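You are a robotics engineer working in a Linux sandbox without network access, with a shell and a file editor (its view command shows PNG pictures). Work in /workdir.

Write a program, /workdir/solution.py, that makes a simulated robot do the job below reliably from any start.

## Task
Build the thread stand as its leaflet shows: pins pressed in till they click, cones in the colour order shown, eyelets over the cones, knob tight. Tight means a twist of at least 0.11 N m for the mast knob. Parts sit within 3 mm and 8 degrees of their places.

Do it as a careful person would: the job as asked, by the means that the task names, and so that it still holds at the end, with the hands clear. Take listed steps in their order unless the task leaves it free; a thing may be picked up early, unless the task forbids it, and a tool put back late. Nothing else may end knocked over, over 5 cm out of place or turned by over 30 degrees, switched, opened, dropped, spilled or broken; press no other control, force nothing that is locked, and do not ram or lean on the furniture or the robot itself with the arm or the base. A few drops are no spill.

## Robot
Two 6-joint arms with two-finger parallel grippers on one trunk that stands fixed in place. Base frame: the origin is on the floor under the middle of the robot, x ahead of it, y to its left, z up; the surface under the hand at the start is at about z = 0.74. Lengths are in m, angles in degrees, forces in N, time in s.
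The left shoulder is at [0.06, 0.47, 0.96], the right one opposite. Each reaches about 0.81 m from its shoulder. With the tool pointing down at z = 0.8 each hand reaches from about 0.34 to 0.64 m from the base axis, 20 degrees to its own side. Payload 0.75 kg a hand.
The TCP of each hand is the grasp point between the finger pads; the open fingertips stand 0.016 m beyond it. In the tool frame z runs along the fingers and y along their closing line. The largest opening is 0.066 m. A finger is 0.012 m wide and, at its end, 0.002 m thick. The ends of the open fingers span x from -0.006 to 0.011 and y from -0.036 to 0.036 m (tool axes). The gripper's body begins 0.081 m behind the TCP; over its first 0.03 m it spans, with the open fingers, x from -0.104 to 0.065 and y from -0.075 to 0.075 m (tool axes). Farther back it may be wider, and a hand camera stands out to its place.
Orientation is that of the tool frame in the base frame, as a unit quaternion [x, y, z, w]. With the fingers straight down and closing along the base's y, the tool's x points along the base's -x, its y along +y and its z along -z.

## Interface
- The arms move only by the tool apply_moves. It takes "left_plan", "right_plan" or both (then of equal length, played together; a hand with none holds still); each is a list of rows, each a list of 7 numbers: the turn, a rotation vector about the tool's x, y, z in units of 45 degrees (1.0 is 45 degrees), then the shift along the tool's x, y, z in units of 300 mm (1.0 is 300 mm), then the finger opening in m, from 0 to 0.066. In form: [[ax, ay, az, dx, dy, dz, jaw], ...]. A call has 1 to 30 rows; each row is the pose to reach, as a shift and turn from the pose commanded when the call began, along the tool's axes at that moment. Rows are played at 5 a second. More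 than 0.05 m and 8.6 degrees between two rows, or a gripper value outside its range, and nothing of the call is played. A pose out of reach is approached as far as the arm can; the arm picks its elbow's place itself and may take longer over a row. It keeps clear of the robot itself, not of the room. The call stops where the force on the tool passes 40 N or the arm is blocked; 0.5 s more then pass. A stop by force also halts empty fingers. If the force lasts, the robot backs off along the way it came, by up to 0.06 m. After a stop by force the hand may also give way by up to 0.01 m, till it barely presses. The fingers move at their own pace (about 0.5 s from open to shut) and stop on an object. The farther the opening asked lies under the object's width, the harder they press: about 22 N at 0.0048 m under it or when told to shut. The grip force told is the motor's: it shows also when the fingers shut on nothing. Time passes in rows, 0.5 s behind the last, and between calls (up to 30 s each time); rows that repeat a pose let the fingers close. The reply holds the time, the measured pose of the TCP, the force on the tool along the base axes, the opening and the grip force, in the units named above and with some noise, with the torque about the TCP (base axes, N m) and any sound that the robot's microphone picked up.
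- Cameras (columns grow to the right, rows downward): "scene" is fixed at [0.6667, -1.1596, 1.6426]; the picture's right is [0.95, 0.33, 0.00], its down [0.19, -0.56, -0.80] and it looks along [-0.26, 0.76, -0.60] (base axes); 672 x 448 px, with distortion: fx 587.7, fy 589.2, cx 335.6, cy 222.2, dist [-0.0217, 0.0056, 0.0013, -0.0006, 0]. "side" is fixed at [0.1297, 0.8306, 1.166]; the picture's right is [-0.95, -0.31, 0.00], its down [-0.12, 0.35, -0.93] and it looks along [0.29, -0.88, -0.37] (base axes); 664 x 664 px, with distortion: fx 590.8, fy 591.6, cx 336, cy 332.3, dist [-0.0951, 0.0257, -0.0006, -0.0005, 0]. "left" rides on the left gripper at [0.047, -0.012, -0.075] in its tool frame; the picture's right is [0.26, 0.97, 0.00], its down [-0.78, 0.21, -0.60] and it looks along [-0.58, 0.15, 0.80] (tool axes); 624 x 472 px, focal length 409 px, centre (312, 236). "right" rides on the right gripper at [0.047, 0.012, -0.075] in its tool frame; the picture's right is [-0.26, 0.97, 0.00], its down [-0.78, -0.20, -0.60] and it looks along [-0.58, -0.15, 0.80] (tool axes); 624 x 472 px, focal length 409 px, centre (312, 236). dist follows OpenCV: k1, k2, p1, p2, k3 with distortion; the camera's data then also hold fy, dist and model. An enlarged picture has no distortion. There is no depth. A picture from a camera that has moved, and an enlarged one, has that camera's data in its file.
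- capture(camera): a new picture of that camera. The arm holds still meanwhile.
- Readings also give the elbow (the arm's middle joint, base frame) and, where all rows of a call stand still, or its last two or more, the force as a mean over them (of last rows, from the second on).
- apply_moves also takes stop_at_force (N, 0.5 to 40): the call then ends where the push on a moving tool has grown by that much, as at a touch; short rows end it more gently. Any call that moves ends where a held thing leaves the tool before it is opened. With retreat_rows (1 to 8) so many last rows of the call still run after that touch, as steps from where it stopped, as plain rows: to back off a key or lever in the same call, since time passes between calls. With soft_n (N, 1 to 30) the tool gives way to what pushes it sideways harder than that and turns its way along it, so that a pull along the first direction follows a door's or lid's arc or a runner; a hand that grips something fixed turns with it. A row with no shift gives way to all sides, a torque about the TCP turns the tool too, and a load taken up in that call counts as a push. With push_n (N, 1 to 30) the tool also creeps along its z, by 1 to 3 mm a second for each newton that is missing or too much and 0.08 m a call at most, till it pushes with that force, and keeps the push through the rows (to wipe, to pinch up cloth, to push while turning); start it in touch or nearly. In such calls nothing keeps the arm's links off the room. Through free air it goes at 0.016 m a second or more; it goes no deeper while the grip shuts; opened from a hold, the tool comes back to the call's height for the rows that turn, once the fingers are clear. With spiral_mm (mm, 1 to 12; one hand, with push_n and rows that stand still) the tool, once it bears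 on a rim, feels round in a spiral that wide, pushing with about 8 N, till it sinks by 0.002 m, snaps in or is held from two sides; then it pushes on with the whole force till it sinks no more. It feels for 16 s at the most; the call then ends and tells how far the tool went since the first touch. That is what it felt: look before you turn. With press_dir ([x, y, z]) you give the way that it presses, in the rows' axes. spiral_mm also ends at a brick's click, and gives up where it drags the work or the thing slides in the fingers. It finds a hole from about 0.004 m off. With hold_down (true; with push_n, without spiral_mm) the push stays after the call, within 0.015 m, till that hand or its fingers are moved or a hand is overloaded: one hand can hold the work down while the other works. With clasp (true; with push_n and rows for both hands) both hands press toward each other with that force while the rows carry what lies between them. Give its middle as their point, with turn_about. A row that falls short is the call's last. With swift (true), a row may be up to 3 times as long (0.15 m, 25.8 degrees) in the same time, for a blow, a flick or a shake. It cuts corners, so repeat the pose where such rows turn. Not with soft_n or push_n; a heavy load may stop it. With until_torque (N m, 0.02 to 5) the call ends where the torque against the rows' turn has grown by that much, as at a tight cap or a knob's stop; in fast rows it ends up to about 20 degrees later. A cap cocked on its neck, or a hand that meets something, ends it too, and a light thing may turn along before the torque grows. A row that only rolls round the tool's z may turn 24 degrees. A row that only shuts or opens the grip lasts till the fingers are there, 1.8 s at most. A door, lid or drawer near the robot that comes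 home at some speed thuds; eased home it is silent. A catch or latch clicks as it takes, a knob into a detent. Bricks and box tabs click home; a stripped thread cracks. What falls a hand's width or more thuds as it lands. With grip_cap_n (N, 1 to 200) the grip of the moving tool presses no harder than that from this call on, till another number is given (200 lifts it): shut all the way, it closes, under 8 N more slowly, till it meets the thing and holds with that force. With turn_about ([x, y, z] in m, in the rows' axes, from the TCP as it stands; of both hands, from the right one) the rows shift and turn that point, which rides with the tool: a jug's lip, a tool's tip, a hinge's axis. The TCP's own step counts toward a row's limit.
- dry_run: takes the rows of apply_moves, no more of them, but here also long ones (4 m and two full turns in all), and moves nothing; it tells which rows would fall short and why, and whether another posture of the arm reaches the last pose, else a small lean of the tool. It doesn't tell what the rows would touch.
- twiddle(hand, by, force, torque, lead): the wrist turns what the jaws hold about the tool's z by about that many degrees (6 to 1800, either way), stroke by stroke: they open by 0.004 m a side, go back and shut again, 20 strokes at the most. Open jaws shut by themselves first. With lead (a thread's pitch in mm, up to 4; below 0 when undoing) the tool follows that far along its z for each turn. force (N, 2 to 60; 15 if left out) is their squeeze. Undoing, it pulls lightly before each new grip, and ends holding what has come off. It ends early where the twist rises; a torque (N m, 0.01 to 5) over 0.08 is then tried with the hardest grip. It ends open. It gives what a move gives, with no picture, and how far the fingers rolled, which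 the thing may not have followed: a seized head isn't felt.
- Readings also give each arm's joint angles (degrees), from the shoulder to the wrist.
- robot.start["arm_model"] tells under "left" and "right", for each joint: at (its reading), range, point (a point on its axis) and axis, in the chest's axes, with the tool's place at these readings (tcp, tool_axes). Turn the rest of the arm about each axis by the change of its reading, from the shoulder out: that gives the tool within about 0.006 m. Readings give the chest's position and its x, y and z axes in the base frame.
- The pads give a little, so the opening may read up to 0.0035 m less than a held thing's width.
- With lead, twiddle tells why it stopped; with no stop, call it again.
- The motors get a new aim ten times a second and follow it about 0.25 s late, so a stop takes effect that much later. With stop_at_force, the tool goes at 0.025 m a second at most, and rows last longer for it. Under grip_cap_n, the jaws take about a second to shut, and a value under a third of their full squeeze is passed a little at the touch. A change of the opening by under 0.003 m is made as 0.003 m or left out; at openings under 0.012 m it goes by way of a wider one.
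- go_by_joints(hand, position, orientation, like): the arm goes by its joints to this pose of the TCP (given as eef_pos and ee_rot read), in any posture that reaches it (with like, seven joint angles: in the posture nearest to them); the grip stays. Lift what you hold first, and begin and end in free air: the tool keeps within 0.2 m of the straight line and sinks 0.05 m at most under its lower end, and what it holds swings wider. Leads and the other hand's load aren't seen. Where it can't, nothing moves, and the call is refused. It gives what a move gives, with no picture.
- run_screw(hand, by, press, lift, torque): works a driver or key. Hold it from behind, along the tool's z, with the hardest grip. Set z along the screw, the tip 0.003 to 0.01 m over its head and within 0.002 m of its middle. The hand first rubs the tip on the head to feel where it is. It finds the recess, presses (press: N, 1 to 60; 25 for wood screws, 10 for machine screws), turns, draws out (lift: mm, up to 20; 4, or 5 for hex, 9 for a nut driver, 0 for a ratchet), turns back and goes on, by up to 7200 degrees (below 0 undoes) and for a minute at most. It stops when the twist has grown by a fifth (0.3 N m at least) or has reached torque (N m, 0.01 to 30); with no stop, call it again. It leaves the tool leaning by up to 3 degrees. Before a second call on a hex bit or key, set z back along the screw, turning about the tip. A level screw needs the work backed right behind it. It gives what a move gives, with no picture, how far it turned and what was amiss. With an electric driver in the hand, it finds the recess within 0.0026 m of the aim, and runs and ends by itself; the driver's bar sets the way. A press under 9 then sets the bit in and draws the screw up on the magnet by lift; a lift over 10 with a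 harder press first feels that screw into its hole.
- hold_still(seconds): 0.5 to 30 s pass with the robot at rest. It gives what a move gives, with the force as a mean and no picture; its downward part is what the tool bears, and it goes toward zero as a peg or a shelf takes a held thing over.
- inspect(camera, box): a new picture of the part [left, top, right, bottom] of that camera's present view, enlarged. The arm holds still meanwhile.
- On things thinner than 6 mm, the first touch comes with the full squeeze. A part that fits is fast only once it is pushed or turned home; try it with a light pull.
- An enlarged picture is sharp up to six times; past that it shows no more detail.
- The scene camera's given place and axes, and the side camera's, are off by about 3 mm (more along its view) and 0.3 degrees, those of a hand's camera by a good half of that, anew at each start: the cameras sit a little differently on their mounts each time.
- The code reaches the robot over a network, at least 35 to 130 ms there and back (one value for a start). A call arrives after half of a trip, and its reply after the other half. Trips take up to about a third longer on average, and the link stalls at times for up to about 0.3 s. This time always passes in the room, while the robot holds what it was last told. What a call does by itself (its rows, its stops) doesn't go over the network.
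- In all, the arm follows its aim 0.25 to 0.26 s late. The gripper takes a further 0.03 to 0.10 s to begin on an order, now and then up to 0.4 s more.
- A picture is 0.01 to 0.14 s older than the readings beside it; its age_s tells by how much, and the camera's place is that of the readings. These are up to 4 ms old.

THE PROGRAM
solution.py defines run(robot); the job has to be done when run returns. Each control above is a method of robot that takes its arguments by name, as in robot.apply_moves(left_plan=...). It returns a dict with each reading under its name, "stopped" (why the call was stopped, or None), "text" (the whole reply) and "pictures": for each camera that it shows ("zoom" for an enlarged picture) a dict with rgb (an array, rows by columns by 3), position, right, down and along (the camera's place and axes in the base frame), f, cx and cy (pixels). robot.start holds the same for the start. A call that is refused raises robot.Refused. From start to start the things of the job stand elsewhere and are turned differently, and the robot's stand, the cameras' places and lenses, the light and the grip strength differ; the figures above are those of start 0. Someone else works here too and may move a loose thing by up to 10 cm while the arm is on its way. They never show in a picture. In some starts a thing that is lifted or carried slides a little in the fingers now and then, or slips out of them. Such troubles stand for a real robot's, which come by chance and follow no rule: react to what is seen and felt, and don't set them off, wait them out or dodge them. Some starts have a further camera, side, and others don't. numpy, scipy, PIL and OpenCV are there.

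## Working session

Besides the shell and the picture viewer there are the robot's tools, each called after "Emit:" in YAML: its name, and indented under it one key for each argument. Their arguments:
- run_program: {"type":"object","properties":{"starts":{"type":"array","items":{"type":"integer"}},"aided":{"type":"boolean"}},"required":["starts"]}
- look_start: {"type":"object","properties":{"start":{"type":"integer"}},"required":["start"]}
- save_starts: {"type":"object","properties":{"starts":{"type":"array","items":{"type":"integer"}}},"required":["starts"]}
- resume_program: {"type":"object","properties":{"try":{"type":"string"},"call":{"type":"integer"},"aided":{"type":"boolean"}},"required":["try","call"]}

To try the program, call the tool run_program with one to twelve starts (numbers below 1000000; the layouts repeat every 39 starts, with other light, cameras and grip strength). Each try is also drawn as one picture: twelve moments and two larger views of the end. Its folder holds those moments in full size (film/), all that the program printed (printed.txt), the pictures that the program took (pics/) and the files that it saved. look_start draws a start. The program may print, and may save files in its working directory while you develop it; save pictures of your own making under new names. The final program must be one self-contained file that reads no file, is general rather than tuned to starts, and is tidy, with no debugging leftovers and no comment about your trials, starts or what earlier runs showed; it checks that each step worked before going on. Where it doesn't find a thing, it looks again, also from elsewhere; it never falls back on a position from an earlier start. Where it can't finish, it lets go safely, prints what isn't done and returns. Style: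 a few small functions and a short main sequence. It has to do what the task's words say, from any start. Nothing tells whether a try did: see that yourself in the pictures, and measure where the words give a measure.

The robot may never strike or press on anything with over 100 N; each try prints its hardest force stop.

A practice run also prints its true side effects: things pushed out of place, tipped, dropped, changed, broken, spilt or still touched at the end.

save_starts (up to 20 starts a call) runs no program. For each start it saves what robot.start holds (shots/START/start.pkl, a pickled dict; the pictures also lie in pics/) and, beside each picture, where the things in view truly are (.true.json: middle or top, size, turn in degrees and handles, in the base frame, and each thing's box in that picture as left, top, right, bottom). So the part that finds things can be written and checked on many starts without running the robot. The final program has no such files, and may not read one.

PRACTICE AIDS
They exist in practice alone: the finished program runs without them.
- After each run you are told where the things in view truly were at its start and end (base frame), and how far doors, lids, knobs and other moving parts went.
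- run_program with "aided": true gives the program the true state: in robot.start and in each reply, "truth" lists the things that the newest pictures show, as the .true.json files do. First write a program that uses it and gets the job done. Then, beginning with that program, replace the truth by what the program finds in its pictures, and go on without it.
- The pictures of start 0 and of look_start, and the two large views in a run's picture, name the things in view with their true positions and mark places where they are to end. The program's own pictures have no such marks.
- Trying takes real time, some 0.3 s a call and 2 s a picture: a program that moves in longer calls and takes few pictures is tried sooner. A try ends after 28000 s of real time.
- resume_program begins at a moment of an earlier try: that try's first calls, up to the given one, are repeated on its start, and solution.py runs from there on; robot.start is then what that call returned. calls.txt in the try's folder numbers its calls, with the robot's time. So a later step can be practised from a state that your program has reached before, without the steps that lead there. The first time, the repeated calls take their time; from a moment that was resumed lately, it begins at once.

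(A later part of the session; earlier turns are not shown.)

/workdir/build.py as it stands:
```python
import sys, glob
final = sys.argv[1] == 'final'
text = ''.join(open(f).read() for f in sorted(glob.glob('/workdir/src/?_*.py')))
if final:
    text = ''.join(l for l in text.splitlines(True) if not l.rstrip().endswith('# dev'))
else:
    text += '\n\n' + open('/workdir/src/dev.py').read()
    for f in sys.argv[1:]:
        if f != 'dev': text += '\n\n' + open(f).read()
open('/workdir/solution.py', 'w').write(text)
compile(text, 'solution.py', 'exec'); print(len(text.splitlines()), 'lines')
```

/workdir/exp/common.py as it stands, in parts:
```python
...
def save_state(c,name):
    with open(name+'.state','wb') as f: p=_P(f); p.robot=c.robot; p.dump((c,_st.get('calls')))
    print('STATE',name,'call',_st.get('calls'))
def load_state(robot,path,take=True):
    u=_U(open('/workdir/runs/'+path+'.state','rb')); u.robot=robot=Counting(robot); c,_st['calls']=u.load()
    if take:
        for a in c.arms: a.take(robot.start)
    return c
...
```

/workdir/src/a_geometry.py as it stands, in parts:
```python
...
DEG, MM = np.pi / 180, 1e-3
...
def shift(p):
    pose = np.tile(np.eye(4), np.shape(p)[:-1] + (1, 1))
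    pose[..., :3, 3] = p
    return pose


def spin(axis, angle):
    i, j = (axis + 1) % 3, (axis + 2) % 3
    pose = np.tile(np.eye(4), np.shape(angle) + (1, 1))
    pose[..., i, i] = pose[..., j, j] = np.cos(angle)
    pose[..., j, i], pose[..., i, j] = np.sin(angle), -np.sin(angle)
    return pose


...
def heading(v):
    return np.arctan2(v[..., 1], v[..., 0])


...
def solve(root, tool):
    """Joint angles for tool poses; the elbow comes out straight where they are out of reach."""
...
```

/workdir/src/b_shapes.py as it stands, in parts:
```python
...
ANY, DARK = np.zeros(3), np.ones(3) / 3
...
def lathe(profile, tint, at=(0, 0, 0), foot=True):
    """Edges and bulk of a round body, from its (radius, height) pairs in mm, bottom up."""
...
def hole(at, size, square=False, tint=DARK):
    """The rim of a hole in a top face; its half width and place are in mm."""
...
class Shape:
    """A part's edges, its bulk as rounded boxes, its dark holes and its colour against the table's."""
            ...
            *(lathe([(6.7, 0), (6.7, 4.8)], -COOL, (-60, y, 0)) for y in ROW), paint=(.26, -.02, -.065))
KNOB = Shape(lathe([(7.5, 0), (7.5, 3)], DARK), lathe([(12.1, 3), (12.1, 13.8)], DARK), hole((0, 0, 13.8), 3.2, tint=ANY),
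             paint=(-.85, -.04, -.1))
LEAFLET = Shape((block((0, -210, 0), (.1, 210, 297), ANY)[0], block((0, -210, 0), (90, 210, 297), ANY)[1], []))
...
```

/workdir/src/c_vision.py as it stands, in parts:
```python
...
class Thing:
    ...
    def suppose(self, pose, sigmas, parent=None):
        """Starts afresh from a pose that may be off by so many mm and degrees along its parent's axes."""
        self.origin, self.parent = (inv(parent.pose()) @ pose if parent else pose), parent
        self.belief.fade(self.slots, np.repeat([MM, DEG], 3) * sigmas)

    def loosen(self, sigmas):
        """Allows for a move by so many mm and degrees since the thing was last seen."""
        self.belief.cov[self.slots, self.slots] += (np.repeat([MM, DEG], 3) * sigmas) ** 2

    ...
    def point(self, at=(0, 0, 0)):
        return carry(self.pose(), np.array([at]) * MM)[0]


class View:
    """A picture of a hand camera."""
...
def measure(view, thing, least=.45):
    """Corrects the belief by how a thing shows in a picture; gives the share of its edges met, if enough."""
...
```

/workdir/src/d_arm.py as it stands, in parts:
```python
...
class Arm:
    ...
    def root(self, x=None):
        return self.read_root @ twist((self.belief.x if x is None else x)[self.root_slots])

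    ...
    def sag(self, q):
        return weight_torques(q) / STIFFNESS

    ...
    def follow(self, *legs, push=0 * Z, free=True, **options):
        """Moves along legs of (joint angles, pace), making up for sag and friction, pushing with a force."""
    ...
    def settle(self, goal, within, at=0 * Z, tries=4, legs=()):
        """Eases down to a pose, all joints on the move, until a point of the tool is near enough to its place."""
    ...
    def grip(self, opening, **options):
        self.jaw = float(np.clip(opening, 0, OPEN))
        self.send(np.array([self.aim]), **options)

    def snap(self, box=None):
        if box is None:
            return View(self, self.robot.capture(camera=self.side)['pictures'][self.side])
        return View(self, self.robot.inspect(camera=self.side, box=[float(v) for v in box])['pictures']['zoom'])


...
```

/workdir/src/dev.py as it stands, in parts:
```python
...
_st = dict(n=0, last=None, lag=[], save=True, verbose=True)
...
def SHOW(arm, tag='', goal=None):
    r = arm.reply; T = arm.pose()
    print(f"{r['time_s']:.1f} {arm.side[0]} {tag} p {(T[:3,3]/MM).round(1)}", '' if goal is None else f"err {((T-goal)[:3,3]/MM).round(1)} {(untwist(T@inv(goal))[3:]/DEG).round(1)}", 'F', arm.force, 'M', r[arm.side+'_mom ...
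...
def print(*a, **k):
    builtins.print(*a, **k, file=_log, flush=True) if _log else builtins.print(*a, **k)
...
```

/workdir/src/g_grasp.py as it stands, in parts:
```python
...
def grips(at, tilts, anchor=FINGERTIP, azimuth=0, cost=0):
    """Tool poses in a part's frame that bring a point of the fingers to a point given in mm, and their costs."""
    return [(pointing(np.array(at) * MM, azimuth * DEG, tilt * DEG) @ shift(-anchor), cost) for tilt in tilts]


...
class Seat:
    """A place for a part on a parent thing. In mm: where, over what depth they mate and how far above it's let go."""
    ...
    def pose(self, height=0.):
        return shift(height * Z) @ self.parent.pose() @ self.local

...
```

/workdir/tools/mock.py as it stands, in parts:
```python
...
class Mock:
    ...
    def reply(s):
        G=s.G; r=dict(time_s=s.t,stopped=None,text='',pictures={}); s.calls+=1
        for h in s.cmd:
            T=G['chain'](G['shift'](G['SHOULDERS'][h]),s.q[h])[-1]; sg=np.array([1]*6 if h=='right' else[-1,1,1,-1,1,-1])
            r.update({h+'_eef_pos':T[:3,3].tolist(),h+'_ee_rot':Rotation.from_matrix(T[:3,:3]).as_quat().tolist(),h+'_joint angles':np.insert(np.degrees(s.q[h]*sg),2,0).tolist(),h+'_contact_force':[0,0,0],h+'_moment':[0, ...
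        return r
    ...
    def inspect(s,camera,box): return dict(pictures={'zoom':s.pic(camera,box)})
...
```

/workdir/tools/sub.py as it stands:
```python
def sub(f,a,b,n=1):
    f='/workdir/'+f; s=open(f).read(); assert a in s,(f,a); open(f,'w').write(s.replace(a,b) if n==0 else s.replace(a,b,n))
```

View /workdir/view/a.png

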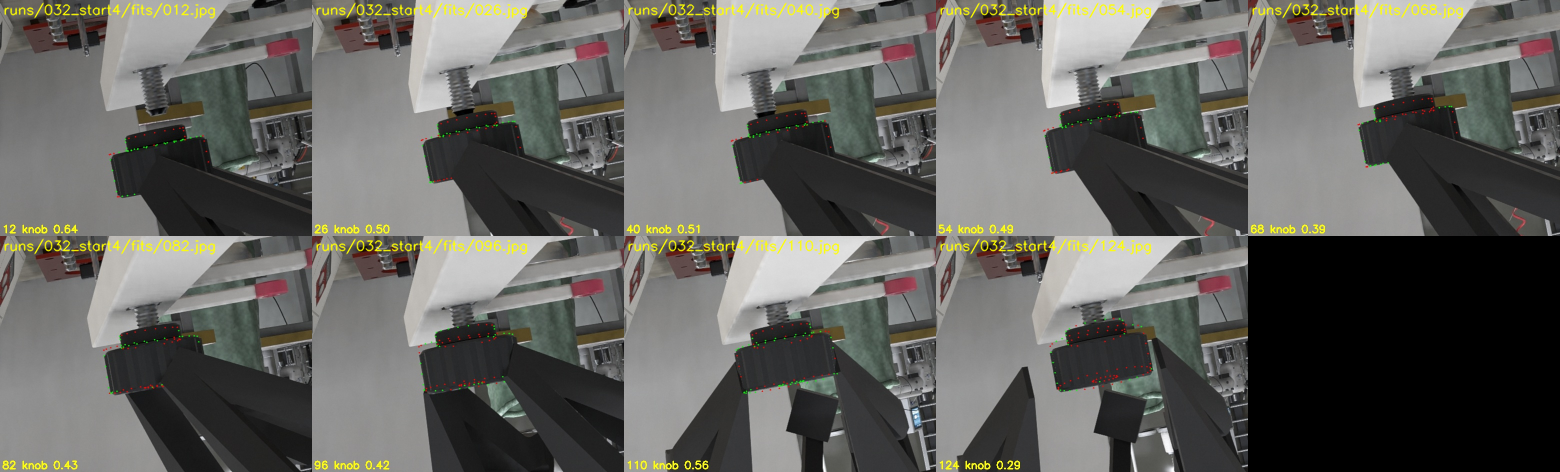

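```bash
cd /workdir && python - <<'E'
exec(open('tools/sub.py').read())
sub('src/b_shapes.py',"KNOB = Shape(lathe([(7.5, 0), (7.5, 3)], DARK), lathe([(12.1, 3), (12.1, 13.8)], DARK), hole((0, 0, 13.8), 3.2, tint=ANY),\n             paint=(-.85, -.04, -.1))",
"KNOB = Shape(lathe([(12.1, 3.2), (12.1, 13.6)], DARK), hole((0, 0, 13.8), 3.2, tint=ANY), paint=(-.85, -.04, -.1))")
E
cat > exp/e15.py <<'E'
def run(robot):
    c=load_state(robot,'032_start4/released'); _st.update(save=True,verbose=False,see=True,cams=['side'])
    thing=c.knob; arm=c.arms[0]; seat=Seat(c.mast,(0,0,211),13,0,.7)
    thing.suppose(seat.pose(.007),(.2,.2,1,.3,.3,0),c.mast)
    hold=grips((0,0,7.5),[48])[0][0]
    def arc(a,b,dz=0,at=None):
        return solve(arm.root(),shift((thing.point() if at is None else at)+dz*Z)@spin(2,np.linspace(a,b,25)*DEG)@hold)
    for k in range(34):
        arm.grip(.04)
        arm.follow((arc(-88,14),.9),(arc(14,12)[::12],.1))
        c.mast.loosen((0,0,0,.3,.3,1)); thing.loosen((0,0,.4,0,0,0))
        view=arm.snap(); r=c.robot.inspect(camera='left',box=[200.,60.,430.,234.]); v2=View(arm,r['pictures']['zoom'])
        sh=[measure(v,t,.4) for v in (view,v2) for t in (c.bar,c.mast,thing)]
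        tr={t['name'][-4:]:(t['middle'] if 'middle' in t else t.get('centre'),t.get('turn', t.get('yaw'))) for t in r.get('truth',[]) if t['name'] in('mast knob','mast','guide bar')}
        print(k,'shares',np.round(sh,2),'h',round((thing.pose()-seat.pose())[2,3]/MM,1),tr)
        goal=shift(thing.point())@spin(2,12*DEG)@hold
        if norm((goal-arm.pose())[:3,3])>2*MM: arm.settle(goal,(1.2*MM,2*MM))
        SHOW(arm,' at',goal)
        arm.grip(0,grip_cap_n=10)
        at=(arm.pose()@inv(hold))[:3,3]; at[:2]=thing.point()[:2]
        arm.follow((arc(12,-88,-.0015,at),.7),free=False)
        lag=(arm.aim+arm.sag(arm.reading)-arm.reading)/DEG
        SHOW(arm,f' end lag {lag.round(2)}',shift(at)@spin(2,-88*DEG)@hold)
        if k%4==3: save_state(c,f's{k}')
        if arm.reply.get('heard'): break
    arm.grip(.04)
E
python build.py exp/common.py exp/e15.py
```

```text
1365 lines
```

Emit:
resume_program:
  try: "runs/032_start4"
  call: 1048
  aided: true

```text
start 4: the program ran to its end; ended at 2148 s after 296 calls; force stops 0; side effects: none; picture: runs/033_start4/film.png
truly, at the start (base frame, m): felt pad middle [0.394, -0.128, 0.744], turned -2.0 degrees; cone holder middle [0.357, -0.364, 0.759], turned 176.0 degrees; overlock cone middle [0.57, 0.494, 0.795], turned 160.0 degrees; felt pad middle [0.486, -0.156, 0.744], turned -103.0 degrees; cone holder middle [0.499, -0.321, 0.759], turned -17.0 degrees; overlock cone middle [0.479, 0.507, 0.795], turned 115.0 degrees; felt pad middle [0.341, 0.017, 0.744], turned 157.0 degrees; cone holder middle [0.448, -0.397, 0.759], turned -106.0 degrees; overlock cone middle [0.584, 0.396, 0.795], turned -32.0 degrees; felt pad middle [0.343, -0.264, 0.744], turned -21.0 degrees; cone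 holder middle [0.318, -0.132, 0.759], turned 64.0 degrees; overlock cone middle [0.488, 0.326, 0.795], turned 96.0 degrees; mast middle [0.584, -0.34, 0.856], turned -90.0 degrees; guide bar middle [0.357, 0.411, 0.746], turned -81.0 degrees; wound bobbin middle [0.371, 0.159, 0.745], turned 111.0 degrees; spool pin middle [0.585, -0.14, 0.795], turned -90.0 degrees
truly, at the end (base frame, m): felt pad middle [0.492, 0.042, 0.766], turned -121.0 degrees; overlock cone middle [0.493, 0.214, 0.825], turned 117.0 degrees; felt pad middle [0.492, 0.214, 0.766], turned -55.0 degrees; overlock cone middle [0.492, 0.127, 0.825], turned 141.0 degrees; felt pad middle [0.492, 0.128, 0.766], turned 169.0 degrees; overlock cone middle [0.492, 0.042, 0.825], turned -18.0 degrees; felt pad middle [0.492, -0.044, 0.766], turned 77.0 degrees; overlock cone middle [0.491, -0.043, 0.825], turned 153.0 degrees; mast middle [0.552, 0.085, 0.856], turned 88.0 degrees; guide bar middle [0.523, 0.088, 0.95], turned -96.0 degrees; wound bobbin middle [0.552, -0.044, 0.767], turned 101.0 degrees; mast knob middle [0.552, 0.085, 0.963], turned 54.0 degrees; thread stand base middle [0.51, 0.085, 0.759], turned -90.0 degrees; thread stand leaflet middle [0.749, 0.083, 0.873], turned -88.0 degrees; pin block middle [0.583, -0.24, 0.757], turned -91.0 degrees
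```

```bash
cd /workdir && grep -v "^   fit\|settle\|STATE" runs/033_start4/log.txt | sed -E 's/ +/ /g; s/p \[[^]]*\] //' | cut -c1-200 | awk '!/ l at /' 
```

```text
0 shares [0.75 0.59 0.72 0.71 0.58 0.74] h 7.1 {'mast': ([0.552, 0.085, 0.856], 87.0), ' bar': ([0.523, 0.087, 0.95], -93.0), 'knob': ([0.552, 0.085, 0.969], -19.0)}
1447.1 l end lag [ 0.23 0.87 -0.49 -0.1 0.31 0.81] err [ 0.8 0.3 -0.3] [-0.1 0.1 0.5] F [-10.2 3.6 -1.6] M [0.02, -0.03, 0.08] gap 0.0228 8.6 
1 shares [0.79 0.68 0.7 0.65 0.71 0.71] h 6.9 {'mast': ([0.552, 0.085, 0.856], 87.0), ' bar': ([0.523, 0.087, 0.95], -93.0), 'knob': ([0.552, 0.085, 0.969], -121.0)}
1470.5 l end lag [ 0.12 0.77 -0.28 -0.01 -0.07 0.3 ] err [ 0.8 0.9 -0.1] [-0.1 -0. -0. ] F [-9.7 3.4 -0.4] M [0.03, -0.1, 0.06] gap 0.0232 8.7 
2 shares [0.75 0.59 0.8 0.68 0.71 0.82] h 6.7 {'mast': ([0.552, 0.085, 0.856], 87.0), ' bar': ([0.524, 0.087, 0.95], -93.0), 'knob': ([0.552, 0.085, 0.969], 138.0)}
1490.3 l end lag [ 0.13 0.69 -0.06 -0.37 -0.03 0.88] err [ 1.8 1.3 -0.4] [0.1 0.1 0.4] F [-8.9 4.5 -0.9] M [0.06, -0.05, 0.09] gap 0.0235 8.0 
3 shares [0.74 0.67 0.82 0.64 0.83 0.72] h 6.5 {'mast': ([0.552, 0.085, 0.856], 87.0), ' bar': ([0.523, 0.086, 0.95], -93.0), 'knob': ([0.552, 0.085, 0.968], 40.0)}
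1509.7 l end lag [ 0.01 0.96 -0.63 0.12 -0.15 -0.12] err [ 0.3 2.1 -0.1] [-0.2 -0.1 -0.2] F [-9.2 4.2 -0.1] M [0.01, -0.05, 0.1] gap 0.0225 9.6 
4 shares [0.78 0.69 0.77 0.56 0.62 0.75] h 6.2 {'mast': ([0.552, 0.085, 0.856], 88.0), ' bar': ([0.523, 0.088, 0.95], -95.0), 'knob': ([0.552, 0.085, 0.968], -52.0)}
1531.4 l end lag [ 0.2 1.23 -1.1 -0.06 0.52 0.32] err [-0.1 1.2 -0.3] [-0.1 -0.1 0.3] F [-7.7 3.9 -0.5] M [-0.01, -0.11, 0.1] gap 0.0232 8.5 
5 shares [0.74 0.58 0.77 0.57 0.62 0.76] h 5.9 {'mast': ([0.552, 0.085, 0.856], 87.0), ' bar': ([0.523, 0.088, 0.95], -96.0), 'knob': ([0.552, 0.085, 0.968], -153.0)}
1551.2 l end lag [ 0.09 0.84 -0.36 -0.1 -0.16 0.16] err [ 0.5 1.4 -0.1] [-0. -0.1 -0.2] F [-8.6 3.5 -0.5] M [0.05, -0.09, 0.08] gap 0.0235 9.1 
6 shares [0.78 0.53 0.76 0.54 0.58 0.79] h 5.6 {'mast': ([0.552, 0.085, 0.856], 87.0), ' bar': ([0.523, 0.088, 0.95], -96.0), 'knob': ([0.552, 0.085, 0.968], 108.0)}
1574.6 l end lag [ 0.22 0.83 -0.38 -0.13 0.32 0.43] err [ 1.3 0.2 -0.4] [-0.1 -0.2 0.2] F [-4.2 2.1 -0.2] M [0.05, 0.0, 0.08] gap 0.0232 9.1 
7 shares [0.77 0.57 0.81 0.6 0.43 0.73] h 5.4 {'mast': ([0.552, 0.085, 0.856], 88.0), ' bar': ([0.523, 0.088, 0.95], -96.0), 'knob': ([0.552, 0.085, 0.967], 10.0)}
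1594.3 l end lag [ 0.16 0.89 -0.61 0.17 0.34 0.26] err [ 1. 0.5 -0.3] [-0.3 -0.1 0.3] F [-9.7 3.9 -0.2] M [0.03, -0.06, 0.05] gap 0.0225 8.7 
8 shares [0.76 0.58 0.82 0.63 0.53 0.81] h 5.1 {'mast': ([0.552, 0.085, 0.856], 88.0), ' bar': ([0.523, 0.088, 0.95], -95.0), 'knob': ([0.552, 0.085, 0.967], -88.0)}
1614.0 l end lag [ 0.13 0.86 -0.63 0.28 0.25 0.19] err [ 0.6 0.4 -0.4] [-0.4 0. 0.2] F [-8.8 3.4 1.4] M [0.06, -0.03, 0.07] gap 0.0231 9.3 
9 shares [0.8 0.56 0.8 0. 0. 0.73] h 4.7 {'mast': ([0.552, 0.085, 0.856], 87.0), ' bar': ([0.523, 0.088, 0.95], -96.0), 'knob': ([0.552, 0.085, 0.967], 171.0)}
1637.5 l end lag [ 0.15 1.24 -1.14 0.12 0.61 0.18] err [0.4 1.3 0.1] [-0.2 -0.2 0.4] F [-8.8 3.9 0.2] M [0.03, -0.1, 0.08] gap 0.0235 9.6 
10 shares [0.79 0.51 0.84 0.66 0.5 0.79] h 4.5 {'mast': ([0.552, 0.085, 0.856], 87.0), ' bar': ([0.523, 0.088, 0.95], -96.0), 'knob': ([0.552, 0.085, 0.966], 72.0)}
1657.3 l end lag [ 0.24 0.78 -0.28 -0.17 0.05 0.14] err [ 0.5 0.2 -0.2] [-0. -0.3 -0.2] F [-8.6 4.2 -0.1] M [-0.07, -0.06, 0.01] gap 0.0232 9.2 
11 shares [0.75 0.58 0.75 0.52 0.45 0.76] h 4.2 {'mast': ([0.552, 0.085, 0.856], 87.0), ' bar': ([0.523, 0.088, 0.95], -96.0), 'knob': ([0.552, 0.085, 0.966], -26.0)}
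1681.1 l end lag [ 0.26 1.05 -0.64 -0.3 0.22 0.62] err [0.2 0.7 0. ] [ 0.1 -0.1 0.3] F [-9. 4. -0.3] M [0.06, -0.08, 0.08] gap 0.0225 8.2 
12 shares [0.79 0.54 0.8 0.57 0.43 0.69] h 3.9 {'mast': ([0.552, 0.085, 0.856], 87.0), ' bar': ([0.523, 0.088, 0.95], -96.0), 'knob': ([0.552, 0.085, 0.966], -125.0)}
1701.3 l end lag [ 0.14 1.19 -0.97 -0.11 0.4 0.39] err [0.3 1.5 0.1] [-0.1 -0.1 0.4] F [-8.8 3.8 0.3] M [0.03, -0.08, 0.11] gap 0.0225 9.1 
13 shares [0.77 0.61 0.77 0.55 0.5 0.76] h 3.7 {'mast': ([0.552, 0.085, 0.856], 88.0), ' bar': ([0.523, 0.088, 0.95], -95.0), 'knob': ([0.552, 0.085, 0.966], 130.0)}
1721.2 l end lag [ 0.26 0.79 -0.39 -0.07 0.14 0.31] err [ 0.3 -0.3 -0.7] [-0.1 -0.1 -0. ] F [-9.7 3.8 -1. ] M [-0.03, -0.05, 0.11] gap 0.0232 8.6 
14 shares [0.81 0.57 0.85 0.57 0.42 0.76] h 3.4 {'mast': ([0.552, 0.085, 0.856], 87.0), ' bar': ([0.523, 0.088, 0.95], -96.0), 'knob': ([0.552, 0.085, 0.965], 29.0)}
1741.1 l end lag [ 0.14 0.61 -0.03 -0. -0.15 0.55] err [ 1.1 0.2 -0.1] [-0.2 0.1 0.1] F [-9.1 3.9 -0.7] M [-0.03, -0.08, 0.14] gap 0.0235 9.3 
15 shares [0.81 0.55 0.8 0.56 0. 0.77] h 3.1 {'mast': ([0.552, 0.085, 0.856], 88.0), ' bar': ([0.523, 0.088, 0.95], -96.0), 'knob': ([0.552, 0.085, 0.965], -69.0)}
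1761.0 l end lag [ 0.04 0.48 0.04 0.41 -0.35 -0.1 ] err [ 1.1 0.3 -0.6] [-0.5 0. -0.3] F [-9.2 3.6 0.3] M [0.01, -0.06, 0.11] gap 0.0225 9.7 
16 shares [0.78 0.49 0.87 0.44 0. 0.83] h 2.9 {'mast': ([0.552, 0.085, 0.856], 88.0), ' bar': ([0.523, 0.088, 0.95], -95.0), 'knob': ([0.552, 0.085, 0.965], -162.0)}
1786.3 l end lag [ 0.06 1.12 -1.09 0.43 0.45 -0.2 ] err [ 0.3 1.3 -0.4] [-0.4 -0.1 0.2] F [-9.2 3.4 0.4] M [0.01, -0.06, 0.07] gap 0.023 9.0 
17 shares [0.79 0.5 0.78 0.56 0. 0.75] h 2.6 {'mast': ([0.552, 0.085, 0.856], 87.0), ' bar': ([0.523, 0.088, 0.95], -96.0), 'knob': ([0.552, 0.085, 0.964], 97.0)}
1806.1 l end lag [ 0.05 1.13 -1.09 0.38 0.4 -0.16] err [ 0.2 1.4 -0.5] [-0.4 -0.1 0.1] F [-7.7 3.5 0.6] M [0.06, -0.09, 0.12] gap 0.0235 9.4 
18 shares [0.8 0.41 0.77 0.51 0. 0.76] h 2.3 {'mast': ([0.552, 0.085, 0.856], 87.0), ' bar': ([0.523, 0.088, 0.95], -96.0), 'knob': ([0.552, 0.085, 0.964], -2.0)}
1826.0 l end lag [ 0.07 0.9 -0.56 0.16 0.14 0.02] err [ 0.8 1.1 -0. ] [-0.3 -0.2 0. ] F [-8.9 4.3 0.4] M [0.03, -0.08, 0.11] gap 0.0234 8.9 
19 shares [0.79 0.49 0.79 0.5 0. 0.79] h 2.0 {'mast': ([0.552, 0.085, 0.856], 87.0), ' bar': ([0.523, 0.088, 0.95], -96.0), 'knob': ([0.552, 0.085, 0.964], -100.0)}
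1845.7 l end lag [ 0.12 1.24 -1.18 0.23 0.58 0.05] err [ 0.1 1.2 -0.2] [-0.3 -0.1 0.3] F [-7. 1.5 -0.3] M [0.01, -0.09, 0.08] gap 0.0225 9.9 
20 shares [0.8 0.43 0.77 0.42 0. 0.8 ] h 1.7 {'mast': ([0.552, 0.085, 0.856], 87.0), ' bar': ([0.523, 0.088, 0.95], -96.0), 'knob': ([0.552, 0.085, 0.964], 163.0)}
1865.4 l end lag [ 0.11 1.2 -1.12 0.17 0.41 0.4 ] err [-0.2 1.4 -0.3] [-0.2 0.2 0.4] F [-8.9 3.8 -0.4] M [0.04, -0.06, 0.15] gap 0.0234 10.5 
21 shares [0.77 0.51 0.77 0.46 0. 0.81] h 1.5 {'mast': ([0.552, 0.085, 0.856], 87.0), ' bar': ([0.523, 0.088, 0.95], -96.0), 'knob': ([0.552, 0.085, 0.963], 79.0)}
1885.3 l end lag [ 0.09 1.31 -1.36 0.34 0.65 0.11] err [ 0.1 1.6 -0.1] [-0.4 -0. 0.5] F [-8.8 4.4 -0.1] M [-0.05, 0.03, 0.19] gap 0.0231 9.5 
22 shares [0.79 0.49 0.73 0.41 0. 0.8 ] h 1.5 {'mast': ([0.552, 0.085, 0.856], 87.0), ' bar': ([0.523, 0.088, 0.95], -96.0), 'knob': ([0.552, 0.085, 0.963], 65.0)}
1905.7 l end lag [ 0.03 1.21 -1.38 0.65 0.74 -0.04] err [ 0.6 1.4 -0.4] [-0.6 0. 0.5] F [-9.7 4.3 0.5] M [-0.07, 0.15, 0.18] gap 0.023 10.8 
23 shares [0.77 0.55 0.79 0.41 0. 0.86] h 1.4 {'mast': ([0.552, 0.085, 0.856], 88.0), ' bar': ([0.523, 0.088, 0.95], -96.0), 'knob': ([0.552, 0.085, 0.963], 64.0)}
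1925.6 l end lag [-0.07 1.17 -1.37 0.69 0.6 -0.12] err [ 0.7 2. -0.8] [-0.6 0.1 0.5] F [-9.4 3.6 0.3] M [0.04, 0.03, 0.21] gap 0.0228 9.6 
24 shares [0.76 0.52 0.82 0. 0. 0.83] h 1.3 {'mast': ([0.552, 0.085, 0.856], 89.0), ' bar': ([0.523, 0.087, 0.95], -95.0), 'knob': ([0.552, 0.085, 0.963], 63.0)}
1943.7 l STOPPED F [-1.3 1.6 -1.2] M [-0.01, -0.03, 0.08] gap 0.0 26.0 stopped in row 27 (left hand): the held thing left the tool; the commanded pose is now the measured one {'stopped in row 27 (left
1943.7 l end lag [0. 1.25 0.65 0.19 0.28 0.02] err [-4.8 1.9 -3.7] [ 0.2 0.4 32.8] F [-1.3 1.6 -1.2] M [-0.01, -0.03, 0.08] gap 0.0 26.0 stopped in row 27 (left hand): the held thing left the tool; th
25 shares [0.82 0. 0.67 0. 0. 0.66] h 1.4 {'mast': ([0.552, 0.085, 0.856], 90.0), ' bar': ([0.523, 0.087, 0.95], -94.0), 'knob': ([0.552, 0.085, 0.963], 64.0)}
1968.3 l end lag [ 0.21 1.5 -1.47 -0.23 0.96 0.87] err [ 0.3 1.8 -0.1] [0. 0.1 1. ] F [-10. 5. -1.2] M [-0.03, 0.02, 0.25] gap 0.0225 8.0 
26 shares [0.76 0.58 0.79 0.43 0. 0.88] h 1.3 {'mast': ([0.552, 0.085, 0.856], 89.0), ' bar': ([0.523, 0.087, 0.95], -94.0), 'knob': ([0.552, 0.085, 0.963], 62.0)}
1990.9 l end lag [-0.05 0.97 -0.55 0. -0.17 0.74] err [0.7 2.6 0.2] [-0.1 0.4 0.4] F [-8.9 4.1 -1.3] M [-0.04, -0.02, 0.2] gap 0.0225 9.0 
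27 shares [0.76 0.5 0.81 0.42 0. 0.82] h 1.4 {'mast': ([0.552, 0.085, 0.856], 88.0), ' bar': ([0.523, 0.088, 0.95], -96.0), 'knob': ([0.552, 0.085, 0.963], 59.0)}
2006.8 l STOPPED F [-0.9 1.5 1.9] M [-0.07, -0.04, -0.01] gap 0.0 13.4 stopped in row 17 (left hand): the held thing left the tool; the commanded pose is now the measured one {'stopped in row 17 (left
2006.8 l end lag [ 0. 1.23 0.66 -0.02 0.41 0.01] err [-6.2 -2.8 3.2] [-0.3 -0.2 52.2] F [-0.9 1.5 1.9] M [-0.07, -0.04, -0.01] gap 0.0 13.4 stopped in row 17 (left hand): the held thing left the tool;
28 shares [0.68 0. 0. 0. 0. 0. ] h 1.4 {'mast': ([0.552, 0.089, 0.856], 90.0), ' bar': ([0.523, 0.094, 0.95], -94.0), 'knob': ([0.552, 0.092, 0.963], 61.0)}
2034.3 l STOPPED F [0. 0.4 1.1] M [-0.03, 0.08, -0.03] gap 0.0 9.0 stopped in row 7 (left hand): the held thing left the tool; the commanded pose is now the measured one {'stopped in row 7 (left hand)
2034.3 l end lag [0. 1.39 0.63 0.46 0.09 0.03] err [ 4.3 4.6 -0. ] [-0.2 -0.4 0.6] F [0. 0.4 1.1] M [-0.03, 0.08, -0.03] gap 0.0 9.0 stopped in row 7 (left hand): the held thing left the tool; the com
29 shares [0.8 0. 0.66 0.85 0. 0.67] h 1.4 {'mast': ([0.552, 0.085, 0.856], 90.0), ' bar': ([0.523, 0.087, 0.95], -94.0), 'knob': ([0.552, 0.085, 0.963], 60.0)}
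2058.4 l end lag [ 0.1 1.13 -1.02 0.32 0.54 0.3 ] err [ 0.6 1.1 -0.2] [-0.4 0.1 0.5] F [-7.9 3.1 -0.4] M [-0.01, -0.02, 0.17] gap 0.0225 8.9 
30 shares [0.79 0.48 0.82 0. 0. 0.73] h 1.3 {'mast': ([0.552, 0.085, 0.856], 87.0), ' bar': ([0.523, 0.088, 0.95], -96.0), 'knob': ([0.552, 0.085, 0.963], 57.0)}
2079.6 l STOPPED F [-5. 3.9 -0.8] M [-0.02, -0.04, 0.03] gap 0.0004 0.4 stopped in row 6 (left hand): the held thing left the tool; the commanded pose is now the measured one {'stopped in row 6 (left 
2079.6 l end lag [0. 1.39 0.63 0.46 0.09 0.03] err [ 4.4 7.1 -1.8] [-0.3 -0.1 0.5] F [-5. 3.9 -0.8] M [-0.02, -0.04, 0.03] gap 0.0004 0.4 stopped in row 6 (left hand): the held thing left the tool; th
31 shares [0.81 0. 0.7 0. 0. 0.63] h 1.3 {'mast': ([0.552, 0.085, 0.856], 90.0), ' bar': ([0.523, 0.087, 0.95], -94.0), 'knob': ([0.552, 0.085, 0.963], 59.0)}
2105.6 l end lag [-0.02 1.04 -0.71 0.02 0.14 0.56] err [ 1.1 2.5 -0.1] [-0.2 0.2 0.5] F [-9.8 4. -1.2] M [-0.11, 0.06, 0.05] gap 0.0225 8.9 
32 shares [0.78 0.45 0.75 0.42 0. 0.74] h 1.3 {'mast': ([0.552, 0.085, 0.856], 87.0), ' bar': ([0.523, 0.088, 0.95], -97.0), 'knob': ([0.552, 0.085, 0.963], 55.0)}
2127.4 l end lag [ 0.43 0.79 -0.21 -0.43 0.28 0.89] err [ 0.4 -1.2 -0.3] [ 0.1 -0.1 0.2] F [-8.7 4.3 0.1] M [0.09, 0.02, 0.15] gap 0.0228 7.8 
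33 shares [0.78 0.43 0.8 0.51 0. 0.73] h 1.4 {'mast': ([0.552, 0.085, 0.856], 87.0), ' bar': ([0.523, 0.088, 0.95], -96.0), 'knob': ([0.552, 0.085, 0.963], 54.0)}
2147.4 l end lag [ 0.08 0.8 -0.33 -0.1 -0.13 0.36] err [ 0.7 1.4 -0.4] [-0.1 0. 0. ] F [-9.1 4.2 0. ] M [0.11, -0.01, 0.02] gap 0.0225 7.9 
```

```bash
cd /workdir && grep STATE runs/033_start4/log.txt | tr '\n' ' '; cat > exp/e16.py <<'E'
def run(robot):
    c=load_state(robot,'033_start4/s15'); _st.update(save=False,verbose=False,see=True,cams=['side'])
    thing=c.knob; arm=c.arms[0]; seat=Seat(c.mast,(0,0,211),13,0,.7)
    hold=grips((4,0,8),[48])[0][0]
    def arc(a,b,dz=0,at=None):
        return solve(arm.root(),shift((thing.point() if at is None else at)+dz*Z)@spin(2,np.linspace(a,b,25)*DEG)@hold)
    levels=[.05]*4+[.1,.1,.15,.2,.2,.3,.4,.5,.7,1.,1.]; n=0
    for k in range(22):
        arm.grip(.04)
        a=heading(arm.pose()[:3,2])/DEG
        arm.follow((arc(a,14),.9),(arc(14,12)[::12],.1))
        c.mast.loosen((0,0,0,.3,.3,1)); thing.loosen((0,0,.4,0,0,0))
        r=c.robot.inspect(camera='left',box=[150.,20.,480.,270.]); v2=View(arm,r['pictures']['zoom'])
        sh=[measure(v2,t,.4) for t in (c.bar,thing)]
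        tr={t['name'][-4:]:(t['middle'] if 'middle' in t else t.get('centre'),t.get('turn', t.get('yaw'))) for t in r.get('truth',[]) if t['name'] in('mast knob','mast','guide bar')}
        print(k,'shares',np.round(sh,2),'h',round((thing.pose()-seat.pose())[2,3]/MM,1),tr)
        if n==len(levels): break
        goal=shift(thing.point())@spin(2,12*DEG)@hold
        if norm((goal-arm.pose())[:3,3])>2*MM: arm.settle(goal,(1.2*MM,2*MM))
        arm.grip(0,grip_cap_n=200)
        at=(arm.pose()@inv(hold))[:3,3]; at[:2]=thing.point()[:2]; m0=arm.reply['left_moment']
        ok=arm.follow((arc(12,-88,-.0015,at),.5),free=False,until_torque=levels[n]); 
        print('level',levels[n],'turned',round(12-heading(arm.pose()[:3,2])/DEG,1),m0,arm.reply['left_moment'],arm.reply['stopped'],arm.reply.get('heard'))
        n+=1
        if arm.reply.get('heard'): n=len(levels)
E
python build.py exp/common.py exp/e16.py
```

```text
STATE s3 call 1084 STATE s7 call 1119 STATE s11 call 1155 STATE s15 call 1187 STATE s19 call 1222 STATE s23 call 1254 STATE s27 call 1287 STATE s31 call 1326 1364 lines
```

Emit:
resume_program:
  try: "runs/033_start4"
  call: 1187
  aided: true

```text
start 4: the program ran to its end; ended at 2084 s after 127 calls; force stops 0; side effects: none; picture: runs/034_start4/film.png
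truly, at the start (base frame, m): felt pad middle [0.394, -0.128, 0.744], turned -2.0 degrees; cone holder middle [0.357, -0.364, 0.759], turned 176.0 degrees; overlock cone middle [0.57, 0.494, 0.795], turned 160.0 degrees; felt pad middle [0.486, -0.156, 0.744], turned -103.0 degrees; cone holder middle [0.499, -0.321, 0.759], turned -17.0 degrees; overlock cone middle [0.479, 0.507, 0.795], turned 115.0 degrees; felt pad middle [0.341, 0.017, 0.744], turned 157.0 degrees; cone holder middle [0.448, -0.397, 0.759], turned -106.0 degrees; overlock cone middle [0.584, 0.396, 0.795], turned -32.0 degrees; felt pad middle [0.343, -0.264, 0.744], turned -21.0 degrees; cone holder middle [0.318, -0.132, 0.759], turned 64.0 degrees; overlock cone middle [0.488, 0.326, 0.795], turned 96.0 degrees; mast middle [0.584, -0.34, 0.856], turned -90.0 degrees; guide bar middle [0.357, 0.411, 0.746], turned -81.0 degrees; wound bobbin middle [0.371, 0.159, 0.745], turned 111.0 degrees; spool pin middle [0.585, -0.14, 0.795], turned -90.0 degrees
truly, at the end (base frame, m): felt pad middle [0.492, 0.042, 0.766], turned -121.0 degrees; overlock cone middle [0.493, 0.215, 0.825], turned 117.0 degrees; felt pad middle [0.492, 0.214, 0.766], turned -55.0 degrees; overlock cone middle [0.492, 0.127, 0.825], turned 141.0 degrees; felt pad middle [0.492, 0.128, 0.766], turned 169.0 degrees; overlock cone middle [0.492, 0.042, 0.825], turned -18.0 degrees; felt pad middle [0.492, -0.044, 0.766], turned 77.0 degrees; overlock cone middle [0.491, -0.043, 0.825], turned 153.0 degrees; mast middle [0.552, 0.085, 0.856], turned 90.0 degrees; guide bar middle [0.523, 0.087, 0.95], turned -93.0 degrees; wound bobbin middle [0.552, -0.044, 0.767], turned 101.0 degrees; mast knob middle [0.552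, 0.085, 0.963], turned 34.0 degrees; thread stand base middle [0.51, 0.085, 0.759], turned -90.0 degrees; thread stand leaflet middle [0.749, 0.083, 0.873], turned -88.0 degrees; pin block middle [0.583, -0.24, 0.757], turned -91.0 degrees
```

```bash
cd /workdir && grep -v "^   fit\|settle\|STATE\|STOPPED" runs/034_start4/log.txt | sed -E 's/ +/ /g; s/p \[[^]]*\] //' | cut -c1-220
```

```text
0 shares [0.64 0.82] h 2.8 {'mast': ([0.552, 0.085, 0.856], 88.0), ' bar': ([0.523, 0.088, 0.95], -95.0), 'knob': ([0.552, 0.085, 0.965], -162.0)}
level 0.05 turned 99.4 [-0.03, 0.07, -0.07] [-0.01, -0.18, 0.1] None None
1 shares [0.67 0.78] h 2.5 {'mast': ([0.552, 0.085, 0.856], 88.0), ' bar': ([0.523, 0.088, 0.95], -96.0), 'knob': ([0.552, 0.085, 0.964], 97.0)}
level 0.05 turned 99.4 [-0.01, 0.09, 0.0] [-0.01, -0.14, 0.13] None None
2 shares [0.61 0.75] h 2.3 {'mast': ([0.552, 0.085, 0.856], 88.0), ' bar': ([0.523, 0.088, 0.95], -96.0), 'knob': ([0.552, 0.085, 0.964], -4.0)}
level 0.05 turned 99.5 [-0.18, 0.03, -0.04] [0.0, -0.12, 0.11] None None
3 shares [0.54 0.77] h 1.9 {'mast': ([0.552, 0.085, 0.856], 87.0), ' bar': ([0.523, 0.088, 0.95], -96.0), 'knob': ([0.552, 0.085, 0.964], -102.0)}
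level 0.05 turned 100.0 [-0.08, 0.12, -0.05] [0.0, -0.12, 0.11] None None
4 shares [0.66 0.69] h 1.7 {'mast': ([0.552, 0.085, 0.856], 87.0), ' bar': ([0.523, 0.088, 0.95], -96.0), 'knob': ([0.552, 0.085, 0.964], 160.0)}
level 0.1 turned 87.8 [-0.11, -0.09, 0.01] [0.06, 0.19, -0.03] stopped in row 15 (left hand): the torque grew by the amount asked; the commanded pose is now the measured one None
5 shares [0.76 0.64] h 1.3 {'mast': ([0.552, 0.085, 0.856], 88.0), ' bar': ([0.523, 0.088, 0.95], -95.0), 'knob': ([0.552, 0.085, 0.963], 72.0)}
level 0.1 turned 7.9 [-0.01, 0.11, -0.02] [-0.21, -0.17, -0.06] stopped in row 4 (left hand): the torque grew by the amount asked; the commanded pose is now the measured one None
6 shares [0.74 0.57] h 1.3 {'mast': ([0.552, 0.085, 0.856], 88.0), ' bar': ([0.523, 0.088, 0.95], -95.0), 'knob': ([0.552, 0.085, 0.963], 68.0)}
level 0.15 turned 8.0 [-0.04, 0.08, -0.06] [-0.22, -0.15, -0.03] stopped in row 4 (left hand): the torque grew by the amount asked; the commanded pose is now the measured one None
7 shares [0.69 0.61] h 1.3 {'mast': ([0.552, 0.085, 0.856], 88.0), ' bar': ([0.523, 0.088, 0.95], -95.0), 'knob': ([0.552, 0.085, 0.963], 61.0)}
level 0.2 turned 7.6 [-0.12, 0.15, -0.05] [-0.14, -0.07, 0.01] stopped in row 4 (left hand): the torque grew by the amount asked; the commanded pose is now the measured one None
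8 shares [0.73 0.58] h 1.3 {'mast': ([0.552, 0.085, 0.856], 88.0), ' bar': ([0.523, 0.088, 0.95], -95.0), 'knob': ([0.552, 0.085, 0.963], 55.0)}
level 0.2 turned 2.7 [-0.09, 0.08, -0.06] [-0.18, -0.03, -0.04] stopped in row 3 (left hand): the torque grew by the amount asked; the commanded pose is now the measured one None
9 shares [0.69 0.67] h 1.0 {'mast': ([0.552, 0.085, 0.856], 88.0), ' bar': ([0.523, 0.088, 0.95], -95.0), 'knob': ([0.552, 0.085, 0.963], 52.0)}
level 0.3 turned 8.4 [-0.02, 0.08, -0.04] [-0.12, 0.05, -0.01] stopped in row 4 (left hand): the torque grew by the amount asked; the commanded pose is now the measured one None
10 shares [0.77 0.65] h 1.2 {'mast': ([0.552, 0.085, 0.856], 88.0), ' bar': ([0.523, 0.088, 0.95], -95.0), 'knob': ([0.552, 0.085, 0.963], 45.0)}
level 0.4 turned 50.1 [-0.04, 0.17, -0.06] [-0.08, -0.12, 0.17] stopped in row 26 (left hand): the torque grew by the amount asked; the commanded pose is now the measured one None
11 shares [0.71 0.61] h 1.1 {'mast': ([0.552, 0.085, 0.856], 89.0), ' bar': ([0.523, 0.087, 0.95], -94.0), 'knob': ([0.552, 0.085, 0.963], 41.0)}
level 0.5 turned 32.8 [-0.05, 0.08, -0.04] [-0.01, -0.01, -0.07] stopped in row 12 (left hand): the held thing left the tool; the commanded pose is now the measured one None
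12 shares [0. 0.] h 1.1 {'mast': ([0.548, 0.088, 0.856], 90.0), ' bar': ([0.516, 0.093, 0.949], -93.0), 'knob': ([0.544, 0.092, 0.963], 41.0)}
level 0.7 turned 99.6 [-0.02, -0.01, -0.08] [0.05, -0.08, 0.43] None None
13 shares [0.62 0. ] h 1.2 {'mast': ([0.552, 0.085, 0.856], 91.0), ' bar': ([0.523, 0.086, 0.95], -92.0), 'knob': ([0.552, 0.085, 0.963], 39.0)}
level 1.0 turned 99.7 [-0.24, -0.02, -0.1] [0.05, -0.01, 0.05] None None
14 shares [0.61 0. ] h 1.2 {'mast': ([0.552, 0.085, 0.856], 90.0), ' bar': ([0.523, 0.086, 0.95], -93.0), 'knob': ([0.552, 0.085, 0.963], 35.0)}
level 1.0 turned 99.5 [-0.1, 0.11, 0.0] [0.02, -0.01, 0.04] None None
15 shares [0.71 0.51] h 1.7 {'mast': ([0.552, 0.085, 0.856], 90.0), ' bar': ([0.523, 0.087, 0.95], -93.0), 'knob': ([0.552, 0.085, 0.963], 34.0)}
```

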